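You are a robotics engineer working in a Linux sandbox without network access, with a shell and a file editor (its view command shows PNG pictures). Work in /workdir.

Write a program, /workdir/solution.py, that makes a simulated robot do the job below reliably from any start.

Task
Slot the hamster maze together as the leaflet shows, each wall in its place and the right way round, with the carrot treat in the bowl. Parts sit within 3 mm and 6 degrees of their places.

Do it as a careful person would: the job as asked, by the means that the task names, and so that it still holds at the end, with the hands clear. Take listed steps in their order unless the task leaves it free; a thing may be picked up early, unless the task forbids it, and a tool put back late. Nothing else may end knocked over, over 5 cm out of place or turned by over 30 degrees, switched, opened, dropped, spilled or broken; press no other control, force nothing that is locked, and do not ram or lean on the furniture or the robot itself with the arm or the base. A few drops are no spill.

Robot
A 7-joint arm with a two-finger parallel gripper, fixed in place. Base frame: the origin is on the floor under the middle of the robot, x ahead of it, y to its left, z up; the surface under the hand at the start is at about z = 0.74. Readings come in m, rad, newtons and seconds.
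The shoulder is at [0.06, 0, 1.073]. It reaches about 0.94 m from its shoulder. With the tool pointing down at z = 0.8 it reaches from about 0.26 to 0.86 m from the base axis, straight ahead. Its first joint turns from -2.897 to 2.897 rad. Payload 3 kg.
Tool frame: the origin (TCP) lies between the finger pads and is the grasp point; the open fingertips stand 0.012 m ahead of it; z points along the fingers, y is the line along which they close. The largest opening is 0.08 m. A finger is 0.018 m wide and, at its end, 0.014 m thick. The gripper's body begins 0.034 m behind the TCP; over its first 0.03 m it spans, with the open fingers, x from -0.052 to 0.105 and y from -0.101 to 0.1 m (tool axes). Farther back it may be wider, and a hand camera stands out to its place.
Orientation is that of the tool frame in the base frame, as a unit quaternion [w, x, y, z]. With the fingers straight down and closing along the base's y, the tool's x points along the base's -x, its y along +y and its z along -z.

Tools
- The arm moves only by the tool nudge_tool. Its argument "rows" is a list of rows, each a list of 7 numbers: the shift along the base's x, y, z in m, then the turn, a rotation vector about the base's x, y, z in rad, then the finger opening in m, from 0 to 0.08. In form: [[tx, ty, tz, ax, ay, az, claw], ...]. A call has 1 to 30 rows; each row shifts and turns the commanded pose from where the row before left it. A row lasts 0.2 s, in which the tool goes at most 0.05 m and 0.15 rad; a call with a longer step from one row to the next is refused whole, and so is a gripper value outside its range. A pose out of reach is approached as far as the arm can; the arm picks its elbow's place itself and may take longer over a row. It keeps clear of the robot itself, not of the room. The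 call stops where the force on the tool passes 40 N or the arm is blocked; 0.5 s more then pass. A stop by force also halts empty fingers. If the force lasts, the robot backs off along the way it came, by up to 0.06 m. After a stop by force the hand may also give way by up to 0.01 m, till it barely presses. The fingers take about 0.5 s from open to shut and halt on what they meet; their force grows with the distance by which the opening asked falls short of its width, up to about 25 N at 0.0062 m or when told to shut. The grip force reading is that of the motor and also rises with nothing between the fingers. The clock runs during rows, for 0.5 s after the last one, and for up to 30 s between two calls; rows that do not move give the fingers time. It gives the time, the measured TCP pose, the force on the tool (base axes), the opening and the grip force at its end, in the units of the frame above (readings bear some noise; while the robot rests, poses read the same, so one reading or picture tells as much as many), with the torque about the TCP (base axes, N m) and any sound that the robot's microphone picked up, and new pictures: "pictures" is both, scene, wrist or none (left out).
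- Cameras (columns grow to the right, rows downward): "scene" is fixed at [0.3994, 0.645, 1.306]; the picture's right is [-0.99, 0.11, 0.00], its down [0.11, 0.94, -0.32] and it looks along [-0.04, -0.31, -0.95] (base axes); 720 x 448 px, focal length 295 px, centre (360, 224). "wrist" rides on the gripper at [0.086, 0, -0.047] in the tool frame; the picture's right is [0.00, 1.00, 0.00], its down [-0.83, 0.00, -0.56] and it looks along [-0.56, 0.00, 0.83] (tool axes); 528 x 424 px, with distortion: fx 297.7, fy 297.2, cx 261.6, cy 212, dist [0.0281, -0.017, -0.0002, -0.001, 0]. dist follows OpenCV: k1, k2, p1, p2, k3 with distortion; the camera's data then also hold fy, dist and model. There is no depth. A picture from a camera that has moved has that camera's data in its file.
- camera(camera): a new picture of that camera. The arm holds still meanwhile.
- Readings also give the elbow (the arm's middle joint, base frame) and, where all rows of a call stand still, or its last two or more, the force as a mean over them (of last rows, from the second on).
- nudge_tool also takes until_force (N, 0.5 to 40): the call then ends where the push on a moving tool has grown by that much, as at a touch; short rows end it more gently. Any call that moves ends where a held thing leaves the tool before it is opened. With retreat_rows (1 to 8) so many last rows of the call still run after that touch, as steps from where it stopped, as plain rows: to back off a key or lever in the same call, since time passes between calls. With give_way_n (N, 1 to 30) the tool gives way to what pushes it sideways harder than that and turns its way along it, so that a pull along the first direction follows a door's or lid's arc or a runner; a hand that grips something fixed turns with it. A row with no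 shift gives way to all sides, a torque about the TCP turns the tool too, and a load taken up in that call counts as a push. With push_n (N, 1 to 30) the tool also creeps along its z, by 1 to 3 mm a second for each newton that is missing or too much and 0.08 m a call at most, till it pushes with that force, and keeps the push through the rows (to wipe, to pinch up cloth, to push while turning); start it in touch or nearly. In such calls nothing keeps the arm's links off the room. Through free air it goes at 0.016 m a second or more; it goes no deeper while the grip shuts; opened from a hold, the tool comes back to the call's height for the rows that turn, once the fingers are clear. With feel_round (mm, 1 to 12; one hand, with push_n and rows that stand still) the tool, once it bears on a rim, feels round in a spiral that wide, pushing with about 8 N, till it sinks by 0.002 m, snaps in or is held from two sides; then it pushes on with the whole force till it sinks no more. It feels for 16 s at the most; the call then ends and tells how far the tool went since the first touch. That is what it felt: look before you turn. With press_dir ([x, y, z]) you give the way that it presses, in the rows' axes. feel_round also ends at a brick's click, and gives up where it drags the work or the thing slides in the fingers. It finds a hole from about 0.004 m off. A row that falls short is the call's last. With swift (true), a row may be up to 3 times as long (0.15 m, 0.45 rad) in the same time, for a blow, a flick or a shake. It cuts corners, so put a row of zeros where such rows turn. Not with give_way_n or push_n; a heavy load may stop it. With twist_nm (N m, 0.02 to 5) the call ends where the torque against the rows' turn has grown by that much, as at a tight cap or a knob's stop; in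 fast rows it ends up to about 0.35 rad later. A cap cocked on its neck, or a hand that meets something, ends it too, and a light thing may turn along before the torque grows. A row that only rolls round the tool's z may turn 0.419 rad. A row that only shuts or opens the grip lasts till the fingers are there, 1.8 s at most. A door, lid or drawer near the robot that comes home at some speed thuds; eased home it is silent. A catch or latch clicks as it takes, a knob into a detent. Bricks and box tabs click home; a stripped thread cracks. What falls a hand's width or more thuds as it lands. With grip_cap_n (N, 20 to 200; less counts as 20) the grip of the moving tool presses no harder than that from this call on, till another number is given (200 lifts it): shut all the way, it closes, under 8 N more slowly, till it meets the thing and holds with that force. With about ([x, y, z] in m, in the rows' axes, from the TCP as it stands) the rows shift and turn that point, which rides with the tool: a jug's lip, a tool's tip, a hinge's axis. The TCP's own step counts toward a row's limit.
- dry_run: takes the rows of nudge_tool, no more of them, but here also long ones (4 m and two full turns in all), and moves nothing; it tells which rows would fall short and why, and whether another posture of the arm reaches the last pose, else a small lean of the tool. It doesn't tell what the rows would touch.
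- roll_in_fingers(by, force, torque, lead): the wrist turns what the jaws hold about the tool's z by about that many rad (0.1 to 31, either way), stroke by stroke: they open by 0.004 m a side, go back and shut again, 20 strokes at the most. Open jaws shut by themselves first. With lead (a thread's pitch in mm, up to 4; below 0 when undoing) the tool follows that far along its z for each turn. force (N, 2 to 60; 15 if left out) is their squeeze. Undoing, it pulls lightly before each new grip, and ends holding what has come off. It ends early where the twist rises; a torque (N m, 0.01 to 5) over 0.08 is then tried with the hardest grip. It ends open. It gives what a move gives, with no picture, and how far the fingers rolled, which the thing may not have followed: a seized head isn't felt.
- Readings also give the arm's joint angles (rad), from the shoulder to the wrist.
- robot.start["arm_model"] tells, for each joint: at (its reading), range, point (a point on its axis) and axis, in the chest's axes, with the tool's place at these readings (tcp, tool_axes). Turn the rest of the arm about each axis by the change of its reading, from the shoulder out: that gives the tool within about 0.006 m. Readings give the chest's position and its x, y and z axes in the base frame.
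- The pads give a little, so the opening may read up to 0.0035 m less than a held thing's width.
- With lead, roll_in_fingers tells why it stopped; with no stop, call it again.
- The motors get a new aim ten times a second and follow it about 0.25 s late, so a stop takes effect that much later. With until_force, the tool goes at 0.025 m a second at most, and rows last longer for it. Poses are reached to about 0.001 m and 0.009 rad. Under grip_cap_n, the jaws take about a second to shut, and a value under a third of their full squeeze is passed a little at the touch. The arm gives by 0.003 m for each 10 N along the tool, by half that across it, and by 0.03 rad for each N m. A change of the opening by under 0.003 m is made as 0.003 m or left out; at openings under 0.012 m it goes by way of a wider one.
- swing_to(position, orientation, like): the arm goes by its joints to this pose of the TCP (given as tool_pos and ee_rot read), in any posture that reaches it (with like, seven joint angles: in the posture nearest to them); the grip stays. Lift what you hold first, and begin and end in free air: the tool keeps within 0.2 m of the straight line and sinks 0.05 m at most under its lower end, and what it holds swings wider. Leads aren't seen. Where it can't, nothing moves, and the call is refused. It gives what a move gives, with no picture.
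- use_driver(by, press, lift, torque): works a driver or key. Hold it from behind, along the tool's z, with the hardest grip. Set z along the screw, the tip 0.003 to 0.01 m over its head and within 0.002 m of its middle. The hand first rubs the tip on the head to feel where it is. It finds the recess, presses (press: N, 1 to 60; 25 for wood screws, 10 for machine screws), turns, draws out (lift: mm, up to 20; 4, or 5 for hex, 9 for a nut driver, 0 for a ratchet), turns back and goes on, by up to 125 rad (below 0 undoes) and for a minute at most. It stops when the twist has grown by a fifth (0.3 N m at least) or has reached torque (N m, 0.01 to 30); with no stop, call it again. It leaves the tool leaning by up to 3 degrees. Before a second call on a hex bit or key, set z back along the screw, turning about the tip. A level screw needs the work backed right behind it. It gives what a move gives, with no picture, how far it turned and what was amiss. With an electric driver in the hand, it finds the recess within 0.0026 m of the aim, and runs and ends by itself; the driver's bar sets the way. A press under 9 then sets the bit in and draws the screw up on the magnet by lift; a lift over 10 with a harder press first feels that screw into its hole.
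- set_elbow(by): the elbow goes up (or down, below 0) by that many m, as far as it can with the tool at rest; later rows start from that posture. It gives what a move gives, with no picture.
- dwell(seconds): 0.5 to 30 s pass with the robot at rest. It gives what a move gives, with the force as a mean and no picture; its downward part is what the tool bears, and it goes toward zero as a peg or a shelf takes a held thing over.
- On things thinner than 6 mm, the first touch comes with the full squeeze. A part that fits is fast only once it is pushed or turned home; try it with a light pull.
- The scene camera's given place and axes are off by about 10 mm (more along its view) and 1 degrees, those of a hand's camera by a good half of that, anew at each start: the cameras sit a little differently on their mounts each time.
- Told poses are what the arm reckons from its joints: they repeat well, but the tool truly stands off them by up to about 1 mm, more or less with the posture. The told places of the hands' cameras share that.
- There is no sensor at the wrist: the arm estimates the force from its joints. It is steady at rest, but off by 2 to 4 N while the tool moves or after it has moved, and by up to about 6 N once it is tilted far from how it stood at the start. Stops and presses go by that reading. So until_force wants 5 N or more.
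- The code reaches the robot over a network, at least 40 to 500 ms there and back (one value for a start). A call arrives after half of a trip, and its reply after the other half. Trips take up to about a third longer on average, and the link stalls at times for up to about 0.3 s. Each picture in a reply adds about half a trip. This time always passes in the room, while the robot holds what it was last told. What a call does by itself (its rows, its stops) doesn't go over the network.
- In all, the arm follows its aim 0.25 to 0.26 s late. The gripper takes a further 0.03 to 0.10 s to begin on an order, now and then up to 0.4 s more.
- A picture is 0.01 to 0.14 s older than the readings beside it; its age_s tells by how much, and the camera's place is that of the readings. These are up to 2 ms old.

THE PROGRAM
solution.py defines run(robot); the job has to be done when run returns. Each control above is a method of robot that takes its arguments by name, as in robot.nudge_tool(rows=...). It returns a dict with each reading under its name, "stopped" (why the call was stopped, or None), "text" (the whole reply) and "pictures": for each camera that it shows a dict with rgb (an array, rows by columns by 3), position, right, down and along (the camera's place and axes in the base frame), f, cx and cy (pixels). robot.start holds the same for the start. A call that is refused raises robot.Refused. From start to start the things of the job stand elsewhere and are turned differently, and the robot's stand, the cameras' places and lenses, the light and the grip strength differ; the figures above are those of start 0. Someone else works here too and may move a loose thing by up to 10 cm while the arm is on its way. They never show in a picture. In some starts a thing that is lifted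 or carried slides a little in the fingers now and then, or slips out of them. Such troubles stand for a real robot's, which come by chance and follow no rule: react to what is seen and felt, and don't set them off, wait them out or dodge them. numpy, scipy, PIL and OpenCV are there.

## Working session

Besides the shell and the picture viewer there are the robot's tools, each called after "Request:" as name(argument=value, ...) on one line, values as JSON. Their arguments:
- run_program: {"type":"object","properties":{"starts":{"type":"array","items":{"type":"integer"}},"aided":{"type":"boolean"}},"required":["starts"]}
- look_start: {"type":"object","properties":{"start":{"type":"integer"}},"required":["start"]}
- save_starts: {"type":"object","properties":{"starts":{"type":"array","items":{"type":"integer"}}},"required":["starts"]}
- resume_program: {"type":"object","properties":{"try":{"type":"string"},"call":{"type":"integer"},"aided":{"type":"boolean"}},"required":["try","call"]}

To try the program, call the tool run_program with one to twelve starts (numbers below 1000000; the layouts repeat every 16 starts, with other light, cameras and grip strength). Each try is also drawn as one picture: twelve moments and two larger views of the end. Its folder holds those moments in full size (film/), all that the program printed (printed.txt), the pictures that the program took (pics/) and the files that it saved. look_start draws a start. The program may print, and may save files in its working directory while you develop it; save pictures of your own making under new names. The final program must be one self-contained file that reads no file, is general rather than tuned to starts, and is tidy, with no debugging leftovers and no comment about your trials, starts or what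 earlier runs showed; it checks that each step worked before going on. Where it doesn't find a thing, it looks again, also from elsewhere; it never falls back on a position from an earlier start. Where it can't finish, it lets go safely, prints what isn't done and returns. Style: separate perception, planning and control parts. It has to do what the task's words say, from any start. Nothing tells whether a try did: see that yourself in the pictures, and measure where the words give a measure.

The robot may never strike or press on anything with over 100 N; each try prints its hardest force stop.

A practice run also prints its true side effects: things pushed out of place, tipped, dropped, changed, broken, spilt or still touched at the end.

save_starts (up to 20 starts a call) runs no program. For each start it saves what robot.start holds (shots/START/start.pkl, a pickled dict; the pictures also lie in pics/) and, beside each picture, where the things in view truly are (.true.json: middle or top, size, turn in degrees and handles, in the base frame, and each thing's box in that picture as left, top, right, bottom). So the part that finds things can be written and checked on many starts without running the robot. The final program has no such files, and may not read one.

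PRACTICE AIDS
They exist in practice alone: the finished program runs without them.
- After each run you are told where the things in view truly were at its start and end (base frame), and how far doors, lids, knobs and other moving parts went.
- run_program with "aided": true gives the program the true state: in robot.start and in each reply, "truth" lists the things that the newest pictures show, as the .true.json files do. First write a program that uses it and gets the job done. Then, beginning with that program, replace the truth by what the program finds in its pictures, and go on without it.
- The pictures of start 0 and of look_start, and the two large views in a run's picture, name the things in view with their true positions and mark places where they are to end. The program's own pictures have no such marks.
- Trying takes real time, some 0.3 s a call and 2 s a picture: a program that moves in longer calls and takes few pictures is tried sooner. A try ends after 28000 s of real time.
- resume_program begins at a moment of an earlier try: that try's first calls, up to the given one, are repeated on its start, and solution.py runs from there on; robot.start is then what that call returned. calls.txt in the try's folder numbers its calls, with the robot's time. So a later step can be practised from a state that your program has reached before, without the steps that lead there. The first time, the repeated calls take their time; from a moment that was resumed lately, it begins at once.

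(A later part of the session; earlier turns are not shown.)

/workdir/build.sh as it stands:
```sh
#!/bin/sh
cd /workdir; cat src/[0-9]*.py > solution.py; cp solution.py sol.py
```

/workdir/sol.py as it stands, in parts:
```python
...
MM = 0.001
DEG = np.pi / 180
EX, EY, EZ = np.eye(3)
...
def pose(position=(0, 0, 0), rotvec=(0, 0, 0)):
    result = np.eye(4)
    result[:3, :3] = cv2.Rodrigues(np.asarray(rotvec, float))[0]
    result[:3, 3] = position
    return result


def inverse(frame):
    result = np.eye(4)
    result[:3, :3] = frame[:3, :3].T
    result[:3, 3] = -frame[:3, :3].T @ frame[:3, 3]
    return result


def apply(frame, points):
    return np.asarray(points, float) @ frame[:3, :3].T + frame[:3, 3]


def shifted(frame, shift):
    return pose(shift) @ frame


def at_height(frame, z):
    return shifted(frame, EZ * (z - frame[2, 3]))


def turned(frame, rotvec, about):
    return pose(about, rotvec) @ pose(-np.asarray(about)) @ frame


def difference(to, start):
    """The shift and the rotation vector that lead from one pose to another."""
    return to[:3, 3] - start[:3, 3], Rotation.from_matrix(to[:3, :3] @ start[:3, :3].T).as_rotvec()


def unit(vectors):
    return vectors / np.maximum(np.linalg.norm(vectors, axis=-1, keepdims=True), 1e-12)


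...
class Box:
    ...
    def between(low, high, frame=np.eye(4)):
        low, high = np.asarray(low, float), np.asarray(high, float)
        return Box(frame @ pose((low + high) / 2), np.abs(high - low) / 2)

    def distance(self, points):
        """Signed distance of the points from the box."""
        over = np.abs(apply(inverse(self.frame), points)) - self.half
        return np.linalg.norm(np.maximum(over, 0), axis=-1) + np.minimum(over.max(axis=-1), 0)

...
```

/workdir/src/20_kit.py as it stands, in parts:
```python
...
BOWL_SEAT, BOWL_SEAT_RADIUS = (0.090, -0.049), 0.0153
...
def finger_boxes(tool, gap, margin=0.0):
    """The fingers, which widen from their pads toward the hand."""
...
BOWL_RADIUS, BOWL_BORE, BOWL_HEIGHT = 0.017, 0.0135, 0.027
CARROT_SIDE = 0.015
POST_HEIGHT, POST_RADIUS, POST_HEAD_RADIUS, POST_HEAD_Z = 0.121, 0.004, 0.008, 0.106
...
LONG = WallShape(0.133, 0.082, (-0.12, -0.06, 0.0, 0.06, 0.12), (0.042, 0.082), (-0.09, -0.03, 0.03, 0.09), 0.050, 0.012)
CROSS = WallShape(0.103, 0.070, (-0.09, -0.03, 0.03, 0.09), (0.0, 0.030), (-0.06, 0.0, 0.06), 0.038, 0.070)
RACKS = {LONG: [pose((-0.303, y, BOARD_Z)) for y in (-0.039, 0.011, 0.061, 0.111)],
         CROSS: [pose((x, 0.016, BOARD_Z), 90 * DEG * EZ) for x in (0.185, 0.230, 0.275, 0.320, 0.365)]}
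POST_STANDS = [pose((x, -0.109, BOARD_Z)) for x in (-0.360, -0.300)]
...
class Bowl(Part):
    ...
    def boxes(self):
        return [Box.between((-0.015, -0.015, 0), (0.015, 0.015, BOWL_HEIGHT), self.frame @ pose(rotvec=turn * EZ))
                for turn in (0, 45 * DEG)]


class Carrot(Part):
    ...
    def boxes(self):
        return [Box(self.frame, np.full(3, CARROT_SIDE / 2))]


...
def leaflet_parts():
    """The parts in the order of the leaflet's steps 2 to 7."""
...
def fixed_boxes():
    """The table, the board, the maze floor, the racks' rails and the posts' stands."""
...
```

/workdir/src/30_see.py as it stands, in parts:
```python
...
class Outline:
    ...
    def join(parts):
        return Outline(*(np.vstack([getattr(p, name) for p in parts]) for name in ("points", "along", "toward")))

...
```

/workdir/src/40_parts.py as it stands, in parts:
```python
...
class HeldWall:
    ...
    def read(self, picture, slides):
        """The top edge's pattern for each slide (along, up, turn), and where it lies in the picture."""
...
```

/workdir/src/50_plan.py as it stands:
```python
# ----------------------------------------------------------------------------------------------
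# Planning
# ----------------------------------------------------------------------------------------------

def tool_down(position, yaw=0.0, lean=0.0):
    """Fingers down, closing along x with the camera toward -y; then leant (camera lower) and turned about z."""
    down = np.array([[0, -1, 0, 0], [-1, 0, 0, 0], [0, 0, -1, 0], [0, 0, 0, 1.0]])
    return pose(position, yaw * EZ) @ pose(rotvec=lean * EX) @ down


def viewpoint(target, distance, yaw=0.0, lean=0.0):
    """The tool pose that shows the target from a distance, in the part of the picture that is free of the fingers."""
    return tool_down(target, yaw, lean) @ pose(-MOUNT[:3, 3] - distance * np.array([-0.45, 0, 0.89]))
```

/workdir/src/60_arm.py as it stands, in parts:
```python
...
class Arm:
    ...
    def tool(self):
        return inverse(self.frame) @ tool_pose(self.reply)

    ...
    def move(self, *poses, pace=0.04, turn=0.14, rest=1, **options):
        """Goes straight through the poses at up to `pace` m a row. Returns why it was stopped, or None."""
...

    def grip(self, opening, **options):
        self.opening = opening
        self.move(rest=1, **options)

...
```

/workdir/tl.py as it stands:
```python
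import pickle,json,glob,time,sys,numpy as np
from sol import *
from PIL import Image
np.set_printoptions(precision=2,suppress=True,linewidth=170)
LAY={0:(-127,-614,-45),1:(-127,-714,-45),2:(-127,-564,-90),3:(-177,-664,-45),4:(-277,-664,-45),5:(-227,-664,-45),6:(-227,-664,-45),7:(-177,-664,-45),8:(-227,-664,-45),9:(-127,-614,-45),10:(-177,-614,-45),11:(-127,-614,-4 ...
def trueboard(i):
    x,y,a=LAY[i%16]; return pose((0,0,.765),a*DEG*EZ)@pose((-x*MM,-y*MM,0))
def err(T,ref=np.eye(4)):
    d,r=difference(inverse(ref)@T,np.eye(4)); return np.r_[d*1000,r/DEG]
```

```bash
cd /workdir
cat >> src/50_plan.py <<'E'
CLEAR_Z = 0.13  # the TCP travels this high, and higher by what hangs from it


class Reach:
    """The arm's kinematics with the elbow straight up, for poses in the board frame."""

    MARGINS = np.array([0.1, 0.1, 0.1, 0.12, 0.2, 0.15, 0.15])
    LEAST_BEND = 0.8

    def __init__(self, start):
        model = start["arm_model"]
        self.chest = pose(start["chest position"])
        self.points, self.axes, self.at = (np.array(model[key], float) for key in ("point", "axis", "at"))
        self.axes = unit(self.axes)
        self.tool = pose(model["tcp"], Rotation.from_matrix(np.array(model["tool_axes"]).T).as_rotvec())
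        self.low, self.high = np.array(model["range"]).T + [self.MARGINS, -self.MARGINS]
        self.low[3] = self.LEAST_BEND
        self.board = np.eye(4)

    def forward(self, joints):
        """The tool's pose in the chest's frame, and its Jacobian."""
        frame, points, axes = np.eye(4), [], []
        for point, axis, angle in zip(self.points, self.axes, joints - self.at):
            points.append(apply(frame, point))
            axes.append(frame[:3, :3] @ axis)
            step = pose(rotvec=angle * axis)
            step[:3, 3] = point - step[:3, :3] @ point
            frame = frame @ step
        frame = frame @ self.tool
        return frame, np.hstack([np.cross(axes, frame[:3, 3] - np.array(points)), axes]).T

    def bearing(self, target):
        position = (inverse(self.chest) @ self.board @ target)[:3, 3] - self.points[0]
        return np.arctan2(position[1], position[0])

    def roll(self, target):
        """About where the last joint stands for this pose."""
        closing = (self.board @ target)[:3, 1]
        middle = (self.low[6] + self.high[6]) / 2
        return (self.bearing(target) + np.arctan2(closing[0], closing[1]) - middle + np.pi) % (2 * np.pi) - np.pi + middle

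    def joints(self, target):
        """Joint angles that reach the pose with room to spare, or None."""
        goal = inverse(self.chest) @ self.board @ target
        joints = np.clip([self.bearing(target), 0.4, 0, 1.8, 0, 0.9, self.roll(target)], self.low, self.high)
        for _ in range(25):
            frame, jacobian = self.forward(joints)
            error = np.concatenate(difference(goal, frame))
            if np.abs(error).max() < 5e-4:
                return joints
            jacobian[:, 2] = 0
            step = jacobian.T @ np.linalg.solve(jacobian @ jacobian.T + 1e-4 * np.eye(6), error)
            joints = np.clip(joints + step / max(1, np.abs(step).max() / 0.4), self.low, self.high)
        return None

    def route(self, start, goal):
        """Poses from start to goal that turn the wrist the way round which its last joint allows."""
        turn = (self.bearing(goal) - self.roll(goal)) - (self.bearing(start) - self.roll(start))
        shift, rest = difference(goal, turned(start, turn * EZ, start[:3, 3]))
        rest = pose(rotvec=-turn * EZ)[:3, :3] @ rest
        here = start[:3, 3]
        count = 1 + int(abs(turn) / 2.0)
        return [shifted(turned(turned(start, k * rest, here), k * turn * EZ, here), k * shift)
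                for k in np.arange(1, count + 1) / count]


def box_points(box, spacing):
    axes = [np.linspace(-half, half, int(np.ceil(2 * half / spacing)) + 1) for half in box.half]
    points = np.stack(np.meshgrid(*axes), axis=-1).reshape(-1, 3)
    return apply(box.frame, points[np.any(np.abs(points) > box.half - 1e-9, axis=1)])


HAND_POINTS = np.vstack([box_points(Box.between(low, high), 0.008) for low, high in (
    ((-0.020, -0.101, -0.110), (0.020, 0.101, -0.034)),
    ((-0.052, -0.030, -0.110), (0.035, 0.030, -0.044)),
    ((0.065, -0.022, -0.110), (0.125, 0.022, -0.058)),
    ((0.082, -0.008, -0.058), (0.090, 0.008, -0.046)),
    ((-0.050, -0.050, -0.200), (0.050, 0.050, -0.110)))])
LEAFLET_ROOM = Box.between((-0.25, 0.225, -0.1), (0.35, 0.5, 0.26))


def room_for_hand(tool, opening, obstacles, rises=(0.0, 0.02, 0.04, 0.07)):
    """The least gap between the hand and the obstacles as it comes straight down to a pose; below 0 if too tight."""
    fingers = np.vstack([box_points(box, 0.004) for box in finger_boxes(tool, opening)])
    body = apply(tool, HAND_POINTS)
    room = np.inf
    for box in obstacles + [LEAFLET_ROOM]:
        if box.distance(tool[:3, 3]) < 0.25:
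            for rise in rises:
                room = min(room, box.distance(body + rise * EZ).min() - 0.006,
                           box.distance(fingers + rise * EZ).min() - 0.0015)
                if room < 0:
                    return room
    return room


def holds(part):
    """Ways to hold a part, as (cost, the tool's pose in the part's frame)."""
    found = []
    if isinstance(part, Wall):
        for yaw in (90, -90):
            for along in np.array([0, 15, -15, 30, -30, 40, -40]) * MM:
                for lean in (0, 10):
                    hold = tool_down((along, 0, part.shape.height - 0.009), yaw * DEG, lean * DEG)
                    found.append((abs(along) / 0.03 + lean / 8, hold))
    elif isinstance(part, Post):
        found = [(0.0, tool_down((0, 0, POST_HEAD_Z + 0.001), yaw * DEG)) for yaw in range(0, 360, 30)]
    else:
        bowl = isinstance(part, Bowl)
        fingertip = BOWL_HEIGHT - 0.0125 if bowl else CARROT_SIDE / 2 - 0.007
        for lean in np.array([0, 15, -15, 30, -30, 45, -45]) * DEG:
            z = fingertip + 0.012 * np.cos(lean) + 0.009 * abs(np.sin(lean))
            for yaw in range(0, 360, 15 if bowl else 90):
                hold = pose(rotvec=yaw * DEG * EZ) @ tool_down((0, -0.008 * np.sin(lean), z), 0, lean)
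                found.append((abs(lean) / (25 * DEG), hold))
    return found


def homes(part):
    """The poses in which a part is at home."""
    if isinstance(part, Wall):
        turns = (0, 180) if part.symmetric else (0,)
    else:
        turns = range(0, 360, 90 if isinstance(part, Carrot) else 15)
    return [part.home @ pose(rotvec=turn * DEG * EZ) for turn in turns]


def open_width(part):
    return part.width + (0.020 if isinstance(part, Wall) else 0.016)


def plan_carry(part, candidates, goals, obstacles, reach):
    """The best hold with which the part can be taken and set at one of the goals: (hold, goal) or None."""
    def awkward(tool):
        return 0.25 * (reach.roll(tool) + 0.8) ** 2 + np.arccos(-np.clip(tool[2, 2], -1, 1)) / (60 * DEG)

    def reachable(tool):
        return all(reach.joints(shifted(tool, rise * EZ)) is not None for rise in (0, 0.11))

    best_cost, best = np.inf, None
    for cost, hold in sorted(((cost + awkward(part.frame @ hold), hold) for cost, hold in candidates),
                             key=lambda item: item[0]):
        if cost >= best_cost:
            break
        pick = part.frame @ hold
        room = room_for_hand(pick, open_width(part), obstacles)
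        if room < 0 or not reachable(pick):
            continue
        cost += 0.5 * max(0.0, 1 - room / 0.005)
        for goal in sorted(goals, key=lambda goal: awkward(goal @ hold)):
            if room_for_hand(goal @ hold, part.width + 0.008, obstacles) >= 0 and reachable(goal @ hold):
                if cost + 0.3 * awkward(goal @ hold) < best_cost:
                    best_cost, best = cost + 0.3 * awkward(goal @ hold), (hold, goal)
                break
    return best


E
python - <<'E'
s=open('/workdir/src/60_arm.py').read()
s=s.replace('''    def grip(self''','''    def lower(self, z, force=6.0, pace=0.005):
        """Goes straight down to a height, or until the tool meets something. Returns whether it met something."""
        target = at_height(self.aim, z)
        stopped = self.move(target, pace=pace, until_force=force)
        if stopped:
            self.commanded = self.frame @ at_height(target, self.tool[2, 3])
        return bool(stopped)

    def grip(self''')
open('/workdir/src/60_arm.py','w').write(s)
E
./build.sh; cat > t_plan.py <<'E'
from tl import *
for i in map(int,sys.argv[1:]):
    s=pickle.load(open(f'shots/{i}/start.pkl','rb')); B=trueboard(i); R=Reach(s); R.board=B
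    T=[t for c in('scene','wrist') for j in (i,i+16) for f in glob.glob(f'shots/{j}/pics/000_{c}.true.json') for t in json.load(open(f))['things']]
    parts=leaflet_parts(); by=-45 if LAY[i%16][2]==-45 else -90
    t=[t for t in T if 'bowl' in t['name']][0]; parts[0].frame=pose(apply(inverse(B),t['centre']),t['tilt']*DEG*EX)@pose((0,0,-.013))
    t=[t for t in T if 'carrot' in t['name']][0]; parts[1].frame=pose(apply(inverse(B),t['centre'])+EZ*.0005,(t['yaw']-by)*DEG*EZ)
    parts[1].home=pose((*BOWL_SEAT,.017))
    for p,f in zip(parts[2:],[RACKS[LONG][k] for k in(0,2,1,3)]+[RACKS[CROSS][k] for k in (0,3,1,4,2)]+POST_STANDS[::-1]): p.frame=f
    out=[]
    t0=time.time()
    for p in parts:
        ob=fixed_boxes()+[b for q in parts if q is not p for b in q.boxes()]
        r=plan_carry(p,holds(p),homes(p),ob,R)
        if r is None: out.append(p.name[:5]+':NONE')
        else:
            k=p.frame@r[0]; g=r[1]@r[0]; yaw=lambda k:round(np.arctan2(-k[1,1],-k[0,1])/DEG)
            out.append(f'{p.name[:3]}:y{yaw(k)}>{yaw(g)} l{round(np.arcsin(-r[0][2,0])/DEG)}'+(f' o{round(r[0][0,3]*1000)}' if isinstance(p,Wall) else ''))
        p.frame=p.home
    print(i,' | '.join(out),round(time.time()-t0,1))
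E
python t_plan.py 0 1 2 3 4 5 6 7 8 9 10 11 12 13 14 15
```

```text
0 bow:y60>45 l0 | car:y4>0 l0 | blu:y90>90 l0 o40 | bro:y90>90 l0 o0 | gre:y90>90 l0 o0 | yel:y90>90 l0 o0 | whi:y0>0 l0 o0 | red:y0>0 l0 o0 | bro:y0>0 l0 o0 | bro:y0>0 l0 o0 | pin:y0>0 l0 o0 | red:y60>30 l0 | gre:y90>45 l0 0.7
1 bow:y60>45 l0 | car:y-39>0 l0 | blu:y90>90 l0 o40 | bro:y90>90 l0 o0 | gre:y90>90 l0 o0 | yello:NONE | whi:y0>0 l0 o0 | red:y0>0 l0 o-15 | bro:y0>0 l0 o0 | bro:y0>0 l10 o0 | pin:y0>0 l0 o0 | red:y60>30 l0 | gre:y60>45 l0 1.7
2 bow:y45>45 l-15 | car:y-6>0 l0 | blu:y90>90 l0 o40 | bro:y90>90 l0 o0 | gre:y90>90 l0 o0 | yel:y90>90 l0 o0 | whi:y0>0 l0 o0 | red:y0>0 l0 o0 | bro:y0>0 l0 o0 | bro:y0>0 l0 o0 | pin:y0>0 l0 o0 | red:y60>15 l0 | gre:y90>45 l0 1.4
3 bow:y27>45 l-15 | car:y139>90 l-30 | blu:y90>90 l0 o40 | bro:y90>90 l0 o0 | gre:y90>90 l0 o0 | yel:y90>90 l0 o0 | whi:y0>0 l0 o0 | red:y0>0 l0 o0 | bro:y0>0 l0 o0 | bro:y0>0 l10 o0 | pin:y0>0 l0 o0 | red:y60>15 l0 | gre:y60>45 l0 1.4
4 bow:y-15>45 l0 | carro:NONE | blu:y90>90 l0 o40 | bro:y90>90 l0 o0 | gre:y90>90 l0 o0 | yel:y90>90 l0 o0 | whi:y0>0 l0 o0 | red c:NONE | bro:y0>0 l0 o0 | brown:NONE | pin:y0>0 l10 o0 | red:y60>15 l0 | gre:y60>30 l0 2.4
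5 bow:y28>45 l-15 | car:y-40>0 l0 | blu:y90>90 l0 o40 | bro:y90>90 l0 o0 | gre:y90>90 l0 o0 | yel:y90>90 l0 o0 | whi:y0>0 l0 o0 | red:y0>0 l10 o0 | bro:y0>0 l0 o0 | brown:NONE | pin:y0>0 l0 o0 | red:y60>15 l0 | gre:y60>45 l0 2.0
6 bow:y43>45 l0 | car:y7>0 l0 | blu:y90>90 l0 o40 | bro:y90>90 l0 o0 | gre:y90>90 l0 o0 | yel:y90>90 l0 o0 | whi:y0>0 l0 o0 | red:y0>0 l10 o0 | bro:y0>0 l0 o0 | brown:NONE | pin:y0>0 l0 o0 | red:y60>15 l0 | gre:y60>45 l0 1.6
7 bow:y30>-30 l30 | car:y-49>0 l0 | blu:y90>90 l0 o40 | bro:y90>90 l0 o0 | gre:y90>90 l0 o0 | yel:y90>90 l0 o0 | whi:y0>0 l0 o0 | red:y0>0 l0 o0 | bro:y0>0 l0 o0 | bro:y0>0 l10 o0 | pin:y0>0 l0 o0 | red:y60>15 l0 | gre:y60>45 l0 1.7
8 bow:y0>45 l0 | car:y-144>90 l-45 | blu:y90>90 l0 o40 | bro:y90>90 l0 o0 | gre:y90>90 l0 o0 | yel:y90>90 l0 o0 | whi:y0>0 l0 o0 | red:y0>0 l10 o0 | bro:y0>0 l0 o0 | brown:NONE | pin:y0>0 l0 o0 | red:y60>15 l0 | gre:y60>45 l0 1.7
9 bow:y45>45 l0 | car:y34>-90 l15 | blu:y90>90 l0 o40 | bro:y90>90 l0 o0 | gre:y90>90 l0 o0 | yel:y90>90 l0 o0 | whi:y0>0 l0 o0 | red:y0>0 l0 o0 | bro:y0>0 l0 o0 | bro:y0>0 l0 o0 | pin:y0>0 l0 o0 | red:y60>30 l0 | gre:y90>45 l0 0.8
10 bow:y60>45 l0 | car:y-14>0 l0 | blu:y90>90 l0 o40 | bro:y90>90 l0 o0 | gre:y90>90 l0 o0 | yel:y90>90 l0 o0 | whi:y0>0 l0 o0 | red:y0>0 l0 o0 | bro:y0>0 l0 o0 | bro:y0>0 l0 o0 | pin:y0>0 l0 o0 | red:y60>15 l0 | gre:y60>45 l0 0.7
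11 bow:y180>30 l-30 | car:y15>0 l0 | blu:y90>90 l0 o40 | bro:y90>90 l0 o0 | gre:y90>90 l0 o0 | yel:y90>90 l0 o0 | whi:y0>0 l0 o0 | red:y0>0 l0 o0 | bro:y0>0 l0 o0 | bro:y0>0 l0 o0 | pin:y0>0 l0 o0 | red:y60>30 l0 | gre:y90>45 l0 2.3
12 bow:y45>45 l0 | car:y4>0 l0 | blu:y90>90 l0 o40 | bro:y90>90 l0 o0 | gre:y90>90 l0 o0 | yel:y90>90 l0 o0 | whi:y0>0 l0 o0 | red:y0>0 l0 o0 | bro:y0>0 l0 o0 | bro:y0>0 l0 o0 | pin:y0>0 l0 o0 | red:y60>30 l0 | gre:y60>45 l0 0.7
13 bow:y15>45 l0 | car:y31>-90 l15 | blu:y90>90 l0 o40 | bro:y90>90 l0 o0 | gre:y90>90 l0 o0 | yel:y90>90 l0 o0 | whi:y0>0 l0 o0 | red:y0>0 l0 o0 | bro:y0>0 l0 o0 | bro:y0>0 l0 o0 | pin:y0>0 l0 o0 | red:y60>30 l0 | gre:y90>45 l0 0.9
14 bow:y15>45 l0 | car:y8>0 l0 | blu:y90>90 l0 o40 | bro:y90>90 l0 o0 | gre:y90>90 l0 o0 | yel:y90>90 l0 o0 | whi:y0>0 l0 o0 | red:y0>0 l0 o0 | bro:y0>0 l0 o0 | bro:y0>0 l0 o-15 | pin:y0>0 l0 o0 | red:y60>15 l0 | gre:y60>45 l0 0.9
15 bow:y75>45 l0 | car:y-10>0 l0 | blu:y90>90 l0 o40 | bro:y90>90 l0 o0 | gre:y90>90 l0 o0 | yel:y90>90 l0 o0 | whi:y0>0 l0 o0 | red:y0>0 l0 o0 | bro:y0>0 l0 o0 | bro:y0>0 l0 o0 | pin:y0>0 l0 o0 | red:y60>30 l0 | gre:y90>45 l0 0.8
```

```bash
cd /workdir && ls && wc -l src/*.py
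```

```text
build.sh
geo.py
mont.py
pics
runs
shots
sol.py
solution.py
src
start0
t_obj.py
t_plan.py
t_surv.py
tl.py
v
xlib.py
xsetup.py
src/50_plan,60_arm written; xsetup.py = experiment helpers. run 008 (start 15): all 4 long walls + white cross wall went in with vision alignment, low force
groove lateral tolerance ~+-.7mm (rests on top otherwise), x +-2..3; no friction fit; walls pivot in fingers at ~.2Nm; jam = one end on floor top (pressing doesn't help, shift toward low end). Long walls lean up to 2deg after release, cross wall chamfers cope. Vertical stiffness ~2N/mm. joint stick-slip +-.7mm/.25deg so alignment loop limit-cycles
dry_run reply text: 'every row is in reach' / 'would fall short: ...'
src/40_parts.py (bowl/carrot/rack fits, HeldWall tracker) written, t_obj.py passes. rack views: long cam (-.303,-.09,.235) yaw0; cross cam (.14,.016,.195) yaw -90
   87 src/10_base.py
  144 src/20_kit.py
  279 src/30_see.py
  209 src/40_parts.py
  172 src/50_plan.py
   73 src/60_arm.py
  964 total
```

```bash
cd /workdir && cat src/10_base.py src/20_kit.py
```

```text
"""Slots the hamster maze together as its leaflet shows.

Parts of this file: the kit's geometry, perception, planning, control, and the job itself.
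Lengths are in m. Poses are 4 x 4 matrices. The board frame has its origin in the middle of the
maze floor's top face, x along the grooves (toward the bowl's seat), y toward the leaflet, z up.
"""
from dataclasses import dataclass

import cv2
import numpy as np
from scipy import ndimage
from scipy.optimize import least_squares
from scipy.spatial.transform import Rotation

MM = 0.001
DEG = np.pi / 180
EX, EY, EZ = np.eye(3)


class Trouble(Exception):
    """A step did not work."""


def pose(position=(0, 0, 0), rotvec=(0, 0, 0)):
    result = np.eye(4)
    result[:3, :3] = cv2.Rodrigues(np.asarray(rotvec, float))[0]
    result[:3, 3] = position
    return result


def inverse(frame):
    result = np.eye(4)
    result[:3, :3] = frame[:3, :3].T
    result[:3, 3] = -frame[:3, :3].T @ frame[:3, 3]
    return result


def apply(frame, points):
    return np.asarray(points, float) @ frame[:3, :3].T + frame[:3, 3]


def shifted(frame, shift):
    return pose(shift) @ frame


def at_height(frame, z):
    return shifted(frame, EZ * (z - frame[2, 3]))


def turned(frame, rotvec, about):
    return pose(about, rotvec) @ pose(-np.asarray(about)) @ frame


def difference(to, start):
    """The shift and the rotation vector that lead from one pose to another."""
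    return to[:3, 3] - start[:3, 3], Rotation.from_matrix(to[:3, :3] @ start[:3, :3].T).as_rotvec()


def unit(vectors):
    return vectors / np.maximum(np.linalg.norm(vectors, axis=-1, keepdims=True), 1e-12)


@dataclass
class Box:
    frame: np.ndarray
    half: np.ndarray

    @staticmethod
    def between(low, high, frame=np.eye(4)):
        low, high = np.asarray(low, float), np.asarray(high, float)
        return Box(frame @ pose((low + high) / 2), np.abs(high - low) / 2)

    def distance(self, points):
        """Signed distance of the points from the box."""
        over = np.abs(apply(inverse(self.frame), points)) - self.half
        return np.linalg.norm(np.maximum(over, 0), axis=-1) + np.minimum(over.max(axis=-1), 0)

    def hides(self, eye, points):
        """Which of the sight lines from the eye to the points pass through the box."""
        back = inverse(self.frame)
        eye = apply(back, eye)
        ray = apply(back, points) - eye + 1e-12
        a, b = (-self.half - eye) / ray, (self.half - eye) / ray
        enter, leave = np.minimum(a, b).max(axis=-1), np.maximum(a, b).min(axis=-1)
        return (enter < leave) & (enter < 1) & (leave > 0)


# ----------------------------------------------------------------------------------------------
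# The kit and the hand
# ----------------------------------------------------------------------------------------------

TABLE_HEIGHT = 0.74
TABLE_Z, BOARD_Z, SEAT_Z = -0.025, -0.016, -0.012
FLOOR_HALF = (0.141, 0.121)
BOARD_LOW, BOARD_HIGH = (-0.440, -0.179), (0.400, 0.151)
GROOVE_Y = (-0.079, -0.019, 0.041, 0.101)
GROOVE_HALF = (0.1333, 0.0022)
BOWL_SEAT, BOWL_SEAT_RADIUS = (0.090, -0.049), 0.0153
POST_HOLES, POST_HOLE_RADIUS = {"green": (-0.126, -0.109), "red": (0.090, -0.109)}, 0.0042

MOUNT = np.array([[0, -0.8270, -0.5622, 0.0858],
                  [1, 0, 0, 0],
                  [0, -0.5622, 0.8270, -0.0478],
                  [0, 0, 0, 1]])


def finger_boxes(tool, gap, margin=0.0):
    """The fingers, which widen from their pads toward the hand."""
    boxes = []
    for side in (-1, 1):
        for outer, half_width, back, front in ((0.015, 0.009, -0.008, 0.012), (0.021, 0.0105, -0.018, -0.008),
                                               (0.028, 0.0105, -0.045, -0.018)):
            boxes.append(Box.between((-half_width - margin, side * (gap / 2 - margin), back - margin),
                                     (half_width + margin, side * (gap / 2 + outer + margin), front + margin), tool))
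    return boxes


THICKNESS = 0.004
BOWL_RADIUS, BOWL_BORE, BOWL_HEIGHT = 0.017, 0.0135, 0.027
CARROT_SIDE = 0.015
POST_HEIGHT, POST_RADIUS, POST_HEAD_RADIUS, POST_HEAD_Z = 0.121, 0.004, 0.008, 0.106

# Each paint as the logarithms of red to green and of blue to green.
PAINTS = {"blue": (-0.74, 0.51), "green": (-0.72, -0.67), "brown": (0.29, -0.66), "yellow": (0.35, -2.1),
          "white": (0.07, -0.13), "pink": (0.5, 0.02), "red": (1.6, -0.3)}


@dataclass(frozen=True)
class WallShape:
    """A wall's own frame: origin in the middle of its lower edge, x along it, z up."""
    half: float
    height: float
    slots: tuple
    slot_span: tuple
    bays: tuple
    door_height: float
    entry: float


LONG = WallShape(0.133, 0.082, (-0.12, -0.06, 0.0, 0.06, 0.12), (0.042, 0.082), (-0.09, -0.03, 0.03, 0.09), 0.050, 0.012)
CROSS = WallShape(0.103, 0.070, (-0.09, -0.03, 0.03, 0.09), (0.0, 0.030), (-0.06, 0.0, 0.06), 0.038, 0.070)
RACKS = {LONG: [pose((-0.303, y, BOARD_Z)) for y in (-0.039, 0.011, 0.061, 0.111)],
         CROSS: [pose((x, 0.016, BOARD_Z), 90 * DEG * EZ) for x in (0.185, 0.230, 0.275, 0.320, 0.365)]}
POST_STANDS = [pose((x, -0.109, BOARD_Z)) for x in (-0.360, -0.300)]


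class Part:
    """A loose part: where it belongs (`home`) and where it was last seen (`frame`), both in the board frame."""

    def __init__(self, name, home):
        self.name, self.home, self.frame = name, home, None


class Bowl(Part):
    width = 2 * BOWL_RADIUS

    def boxes(self):
        return [Box.between((-0.015, -0.015, 0), (0.015, 0.015, BOWL_HEIGHT), self.frame @ pose(rotvec=turn * EZ))
                for turn in (0, 45 * DEG)]


class Carrot(Part):
    width = CARROT_SIDE

    def boxes(self):
        return [Box(self.frame, np.full(3, CARROT_SIDE / 2))]


class Post(Part):
    width = 2 * POST_HEAD_RADIUS

    def __init__(self, colour):
        super().__init__(f"{colour} post", pose((*POST_HOLES[colour], SEAT_Z)))
        self.colour = colour

    def boxes(self):
        return [Box.between((-r, -r, low), (r, r, high), self.frame)
                for r, low, high in ((POST_RADIUS, 0, 0.095), (POST_HEAD_RADIUS, 0.095, POST_HEIGHT))]


class Wall(Part):
    width = THICKNESS

    def __init__(self, colour, shape, line, doors=()):
        """`line` counts the grooves from the posts' side, or the long walls' slots from the left."""
        home = (pose((0, GROOVE_Y[line], SEAT_Z)) if shape is LONG else
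                pose((LONG.slots[line], np.mean(GROOVE_Y), 0), 90 * DEG * EZ))
        super().__init__(f"{colour} {'long' if shape is LONG else 'cross'} wall", home)
        self.colour, self.shape = colour, shape
        self.doors = np.array([bay in doors for bay in range(len(shape.bays))])
        self.symmetric = np.array_equal(self.doors, self.doors[::-1])

    def boxes(self):
        return [wall_box(self.shape, self.frame)]


def wall_box(shape, frame, margin=0.0):
    return Box.between((-shape.half - margin, -THICKNESS / 2 - margin, 0),
                       (shape.half + margin, THICKNESS / 2 + margin, shape.height + margin), frame)


def leaflet_parts():
    """The parts in the order of the leaflet's steps 2 to 7."""
    return [Bowl("bowl", pose((*BOWL_SEAT, SEAT_Z))), Carrot("carrot", pose((*BOWL_SEAT, 0))),
            Wall("blue", LONG, 2, (0, 2)), Wall("brown", LONG, 3),
            Wall("green", LONG, 0, (0,)), Wall("yellow", LONG, 1, (1, 3)),
            Wall("white", CROSS, 2, (0, 2)), Wall("red", CROSS, 1, (0, 1, 2)), Wall("brown", CROSS, 0),
            Wall("brown", CROSS, 4), Wall("pink", CROSS, 3, (1, 2)),
            Post("red"), Post("green")]


def fixed_boxes():
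    """The table, the board, the maze floor, the racks' rails and the posts' stands."""
    boxes = [Box.between((-0.7, -0.24, -0.1), (0.7, 0.5, TABLE_Z)),
             Box.between((*BOARD_LOW, -0.1), (*BOARD_HIGH, BOARD_Z)),
             Box.between((-FLOOR_HALF[0], -FLOOR_HALF[1], -0.1), (*FLOOR_HALF, 0))]
    boxes += [Box.between((-shape.half, -0.009, 0), (shape.half, 0.009, 0.010), frame)
              for shape, frames in RACKS.items() for frame in frames]
    return boxes + [Box.between((-0.008, -0.008, 0), (0.008, 0.008, 0.014), frame) for frame in POST_STANDS]


def ground_level(point):
    if np.all(np.abs(point[:2]) < FLOOR_HALF):
        return 0.0
    return BOARD_Z if np.all((point[:2] > BOARD_LOW) & (point[:2] < BOARD_HIGH)) else TABLE_Z


def tilt(frame):
    return np.arccos(np.clip(frame[2, 2], -1, 1))
```

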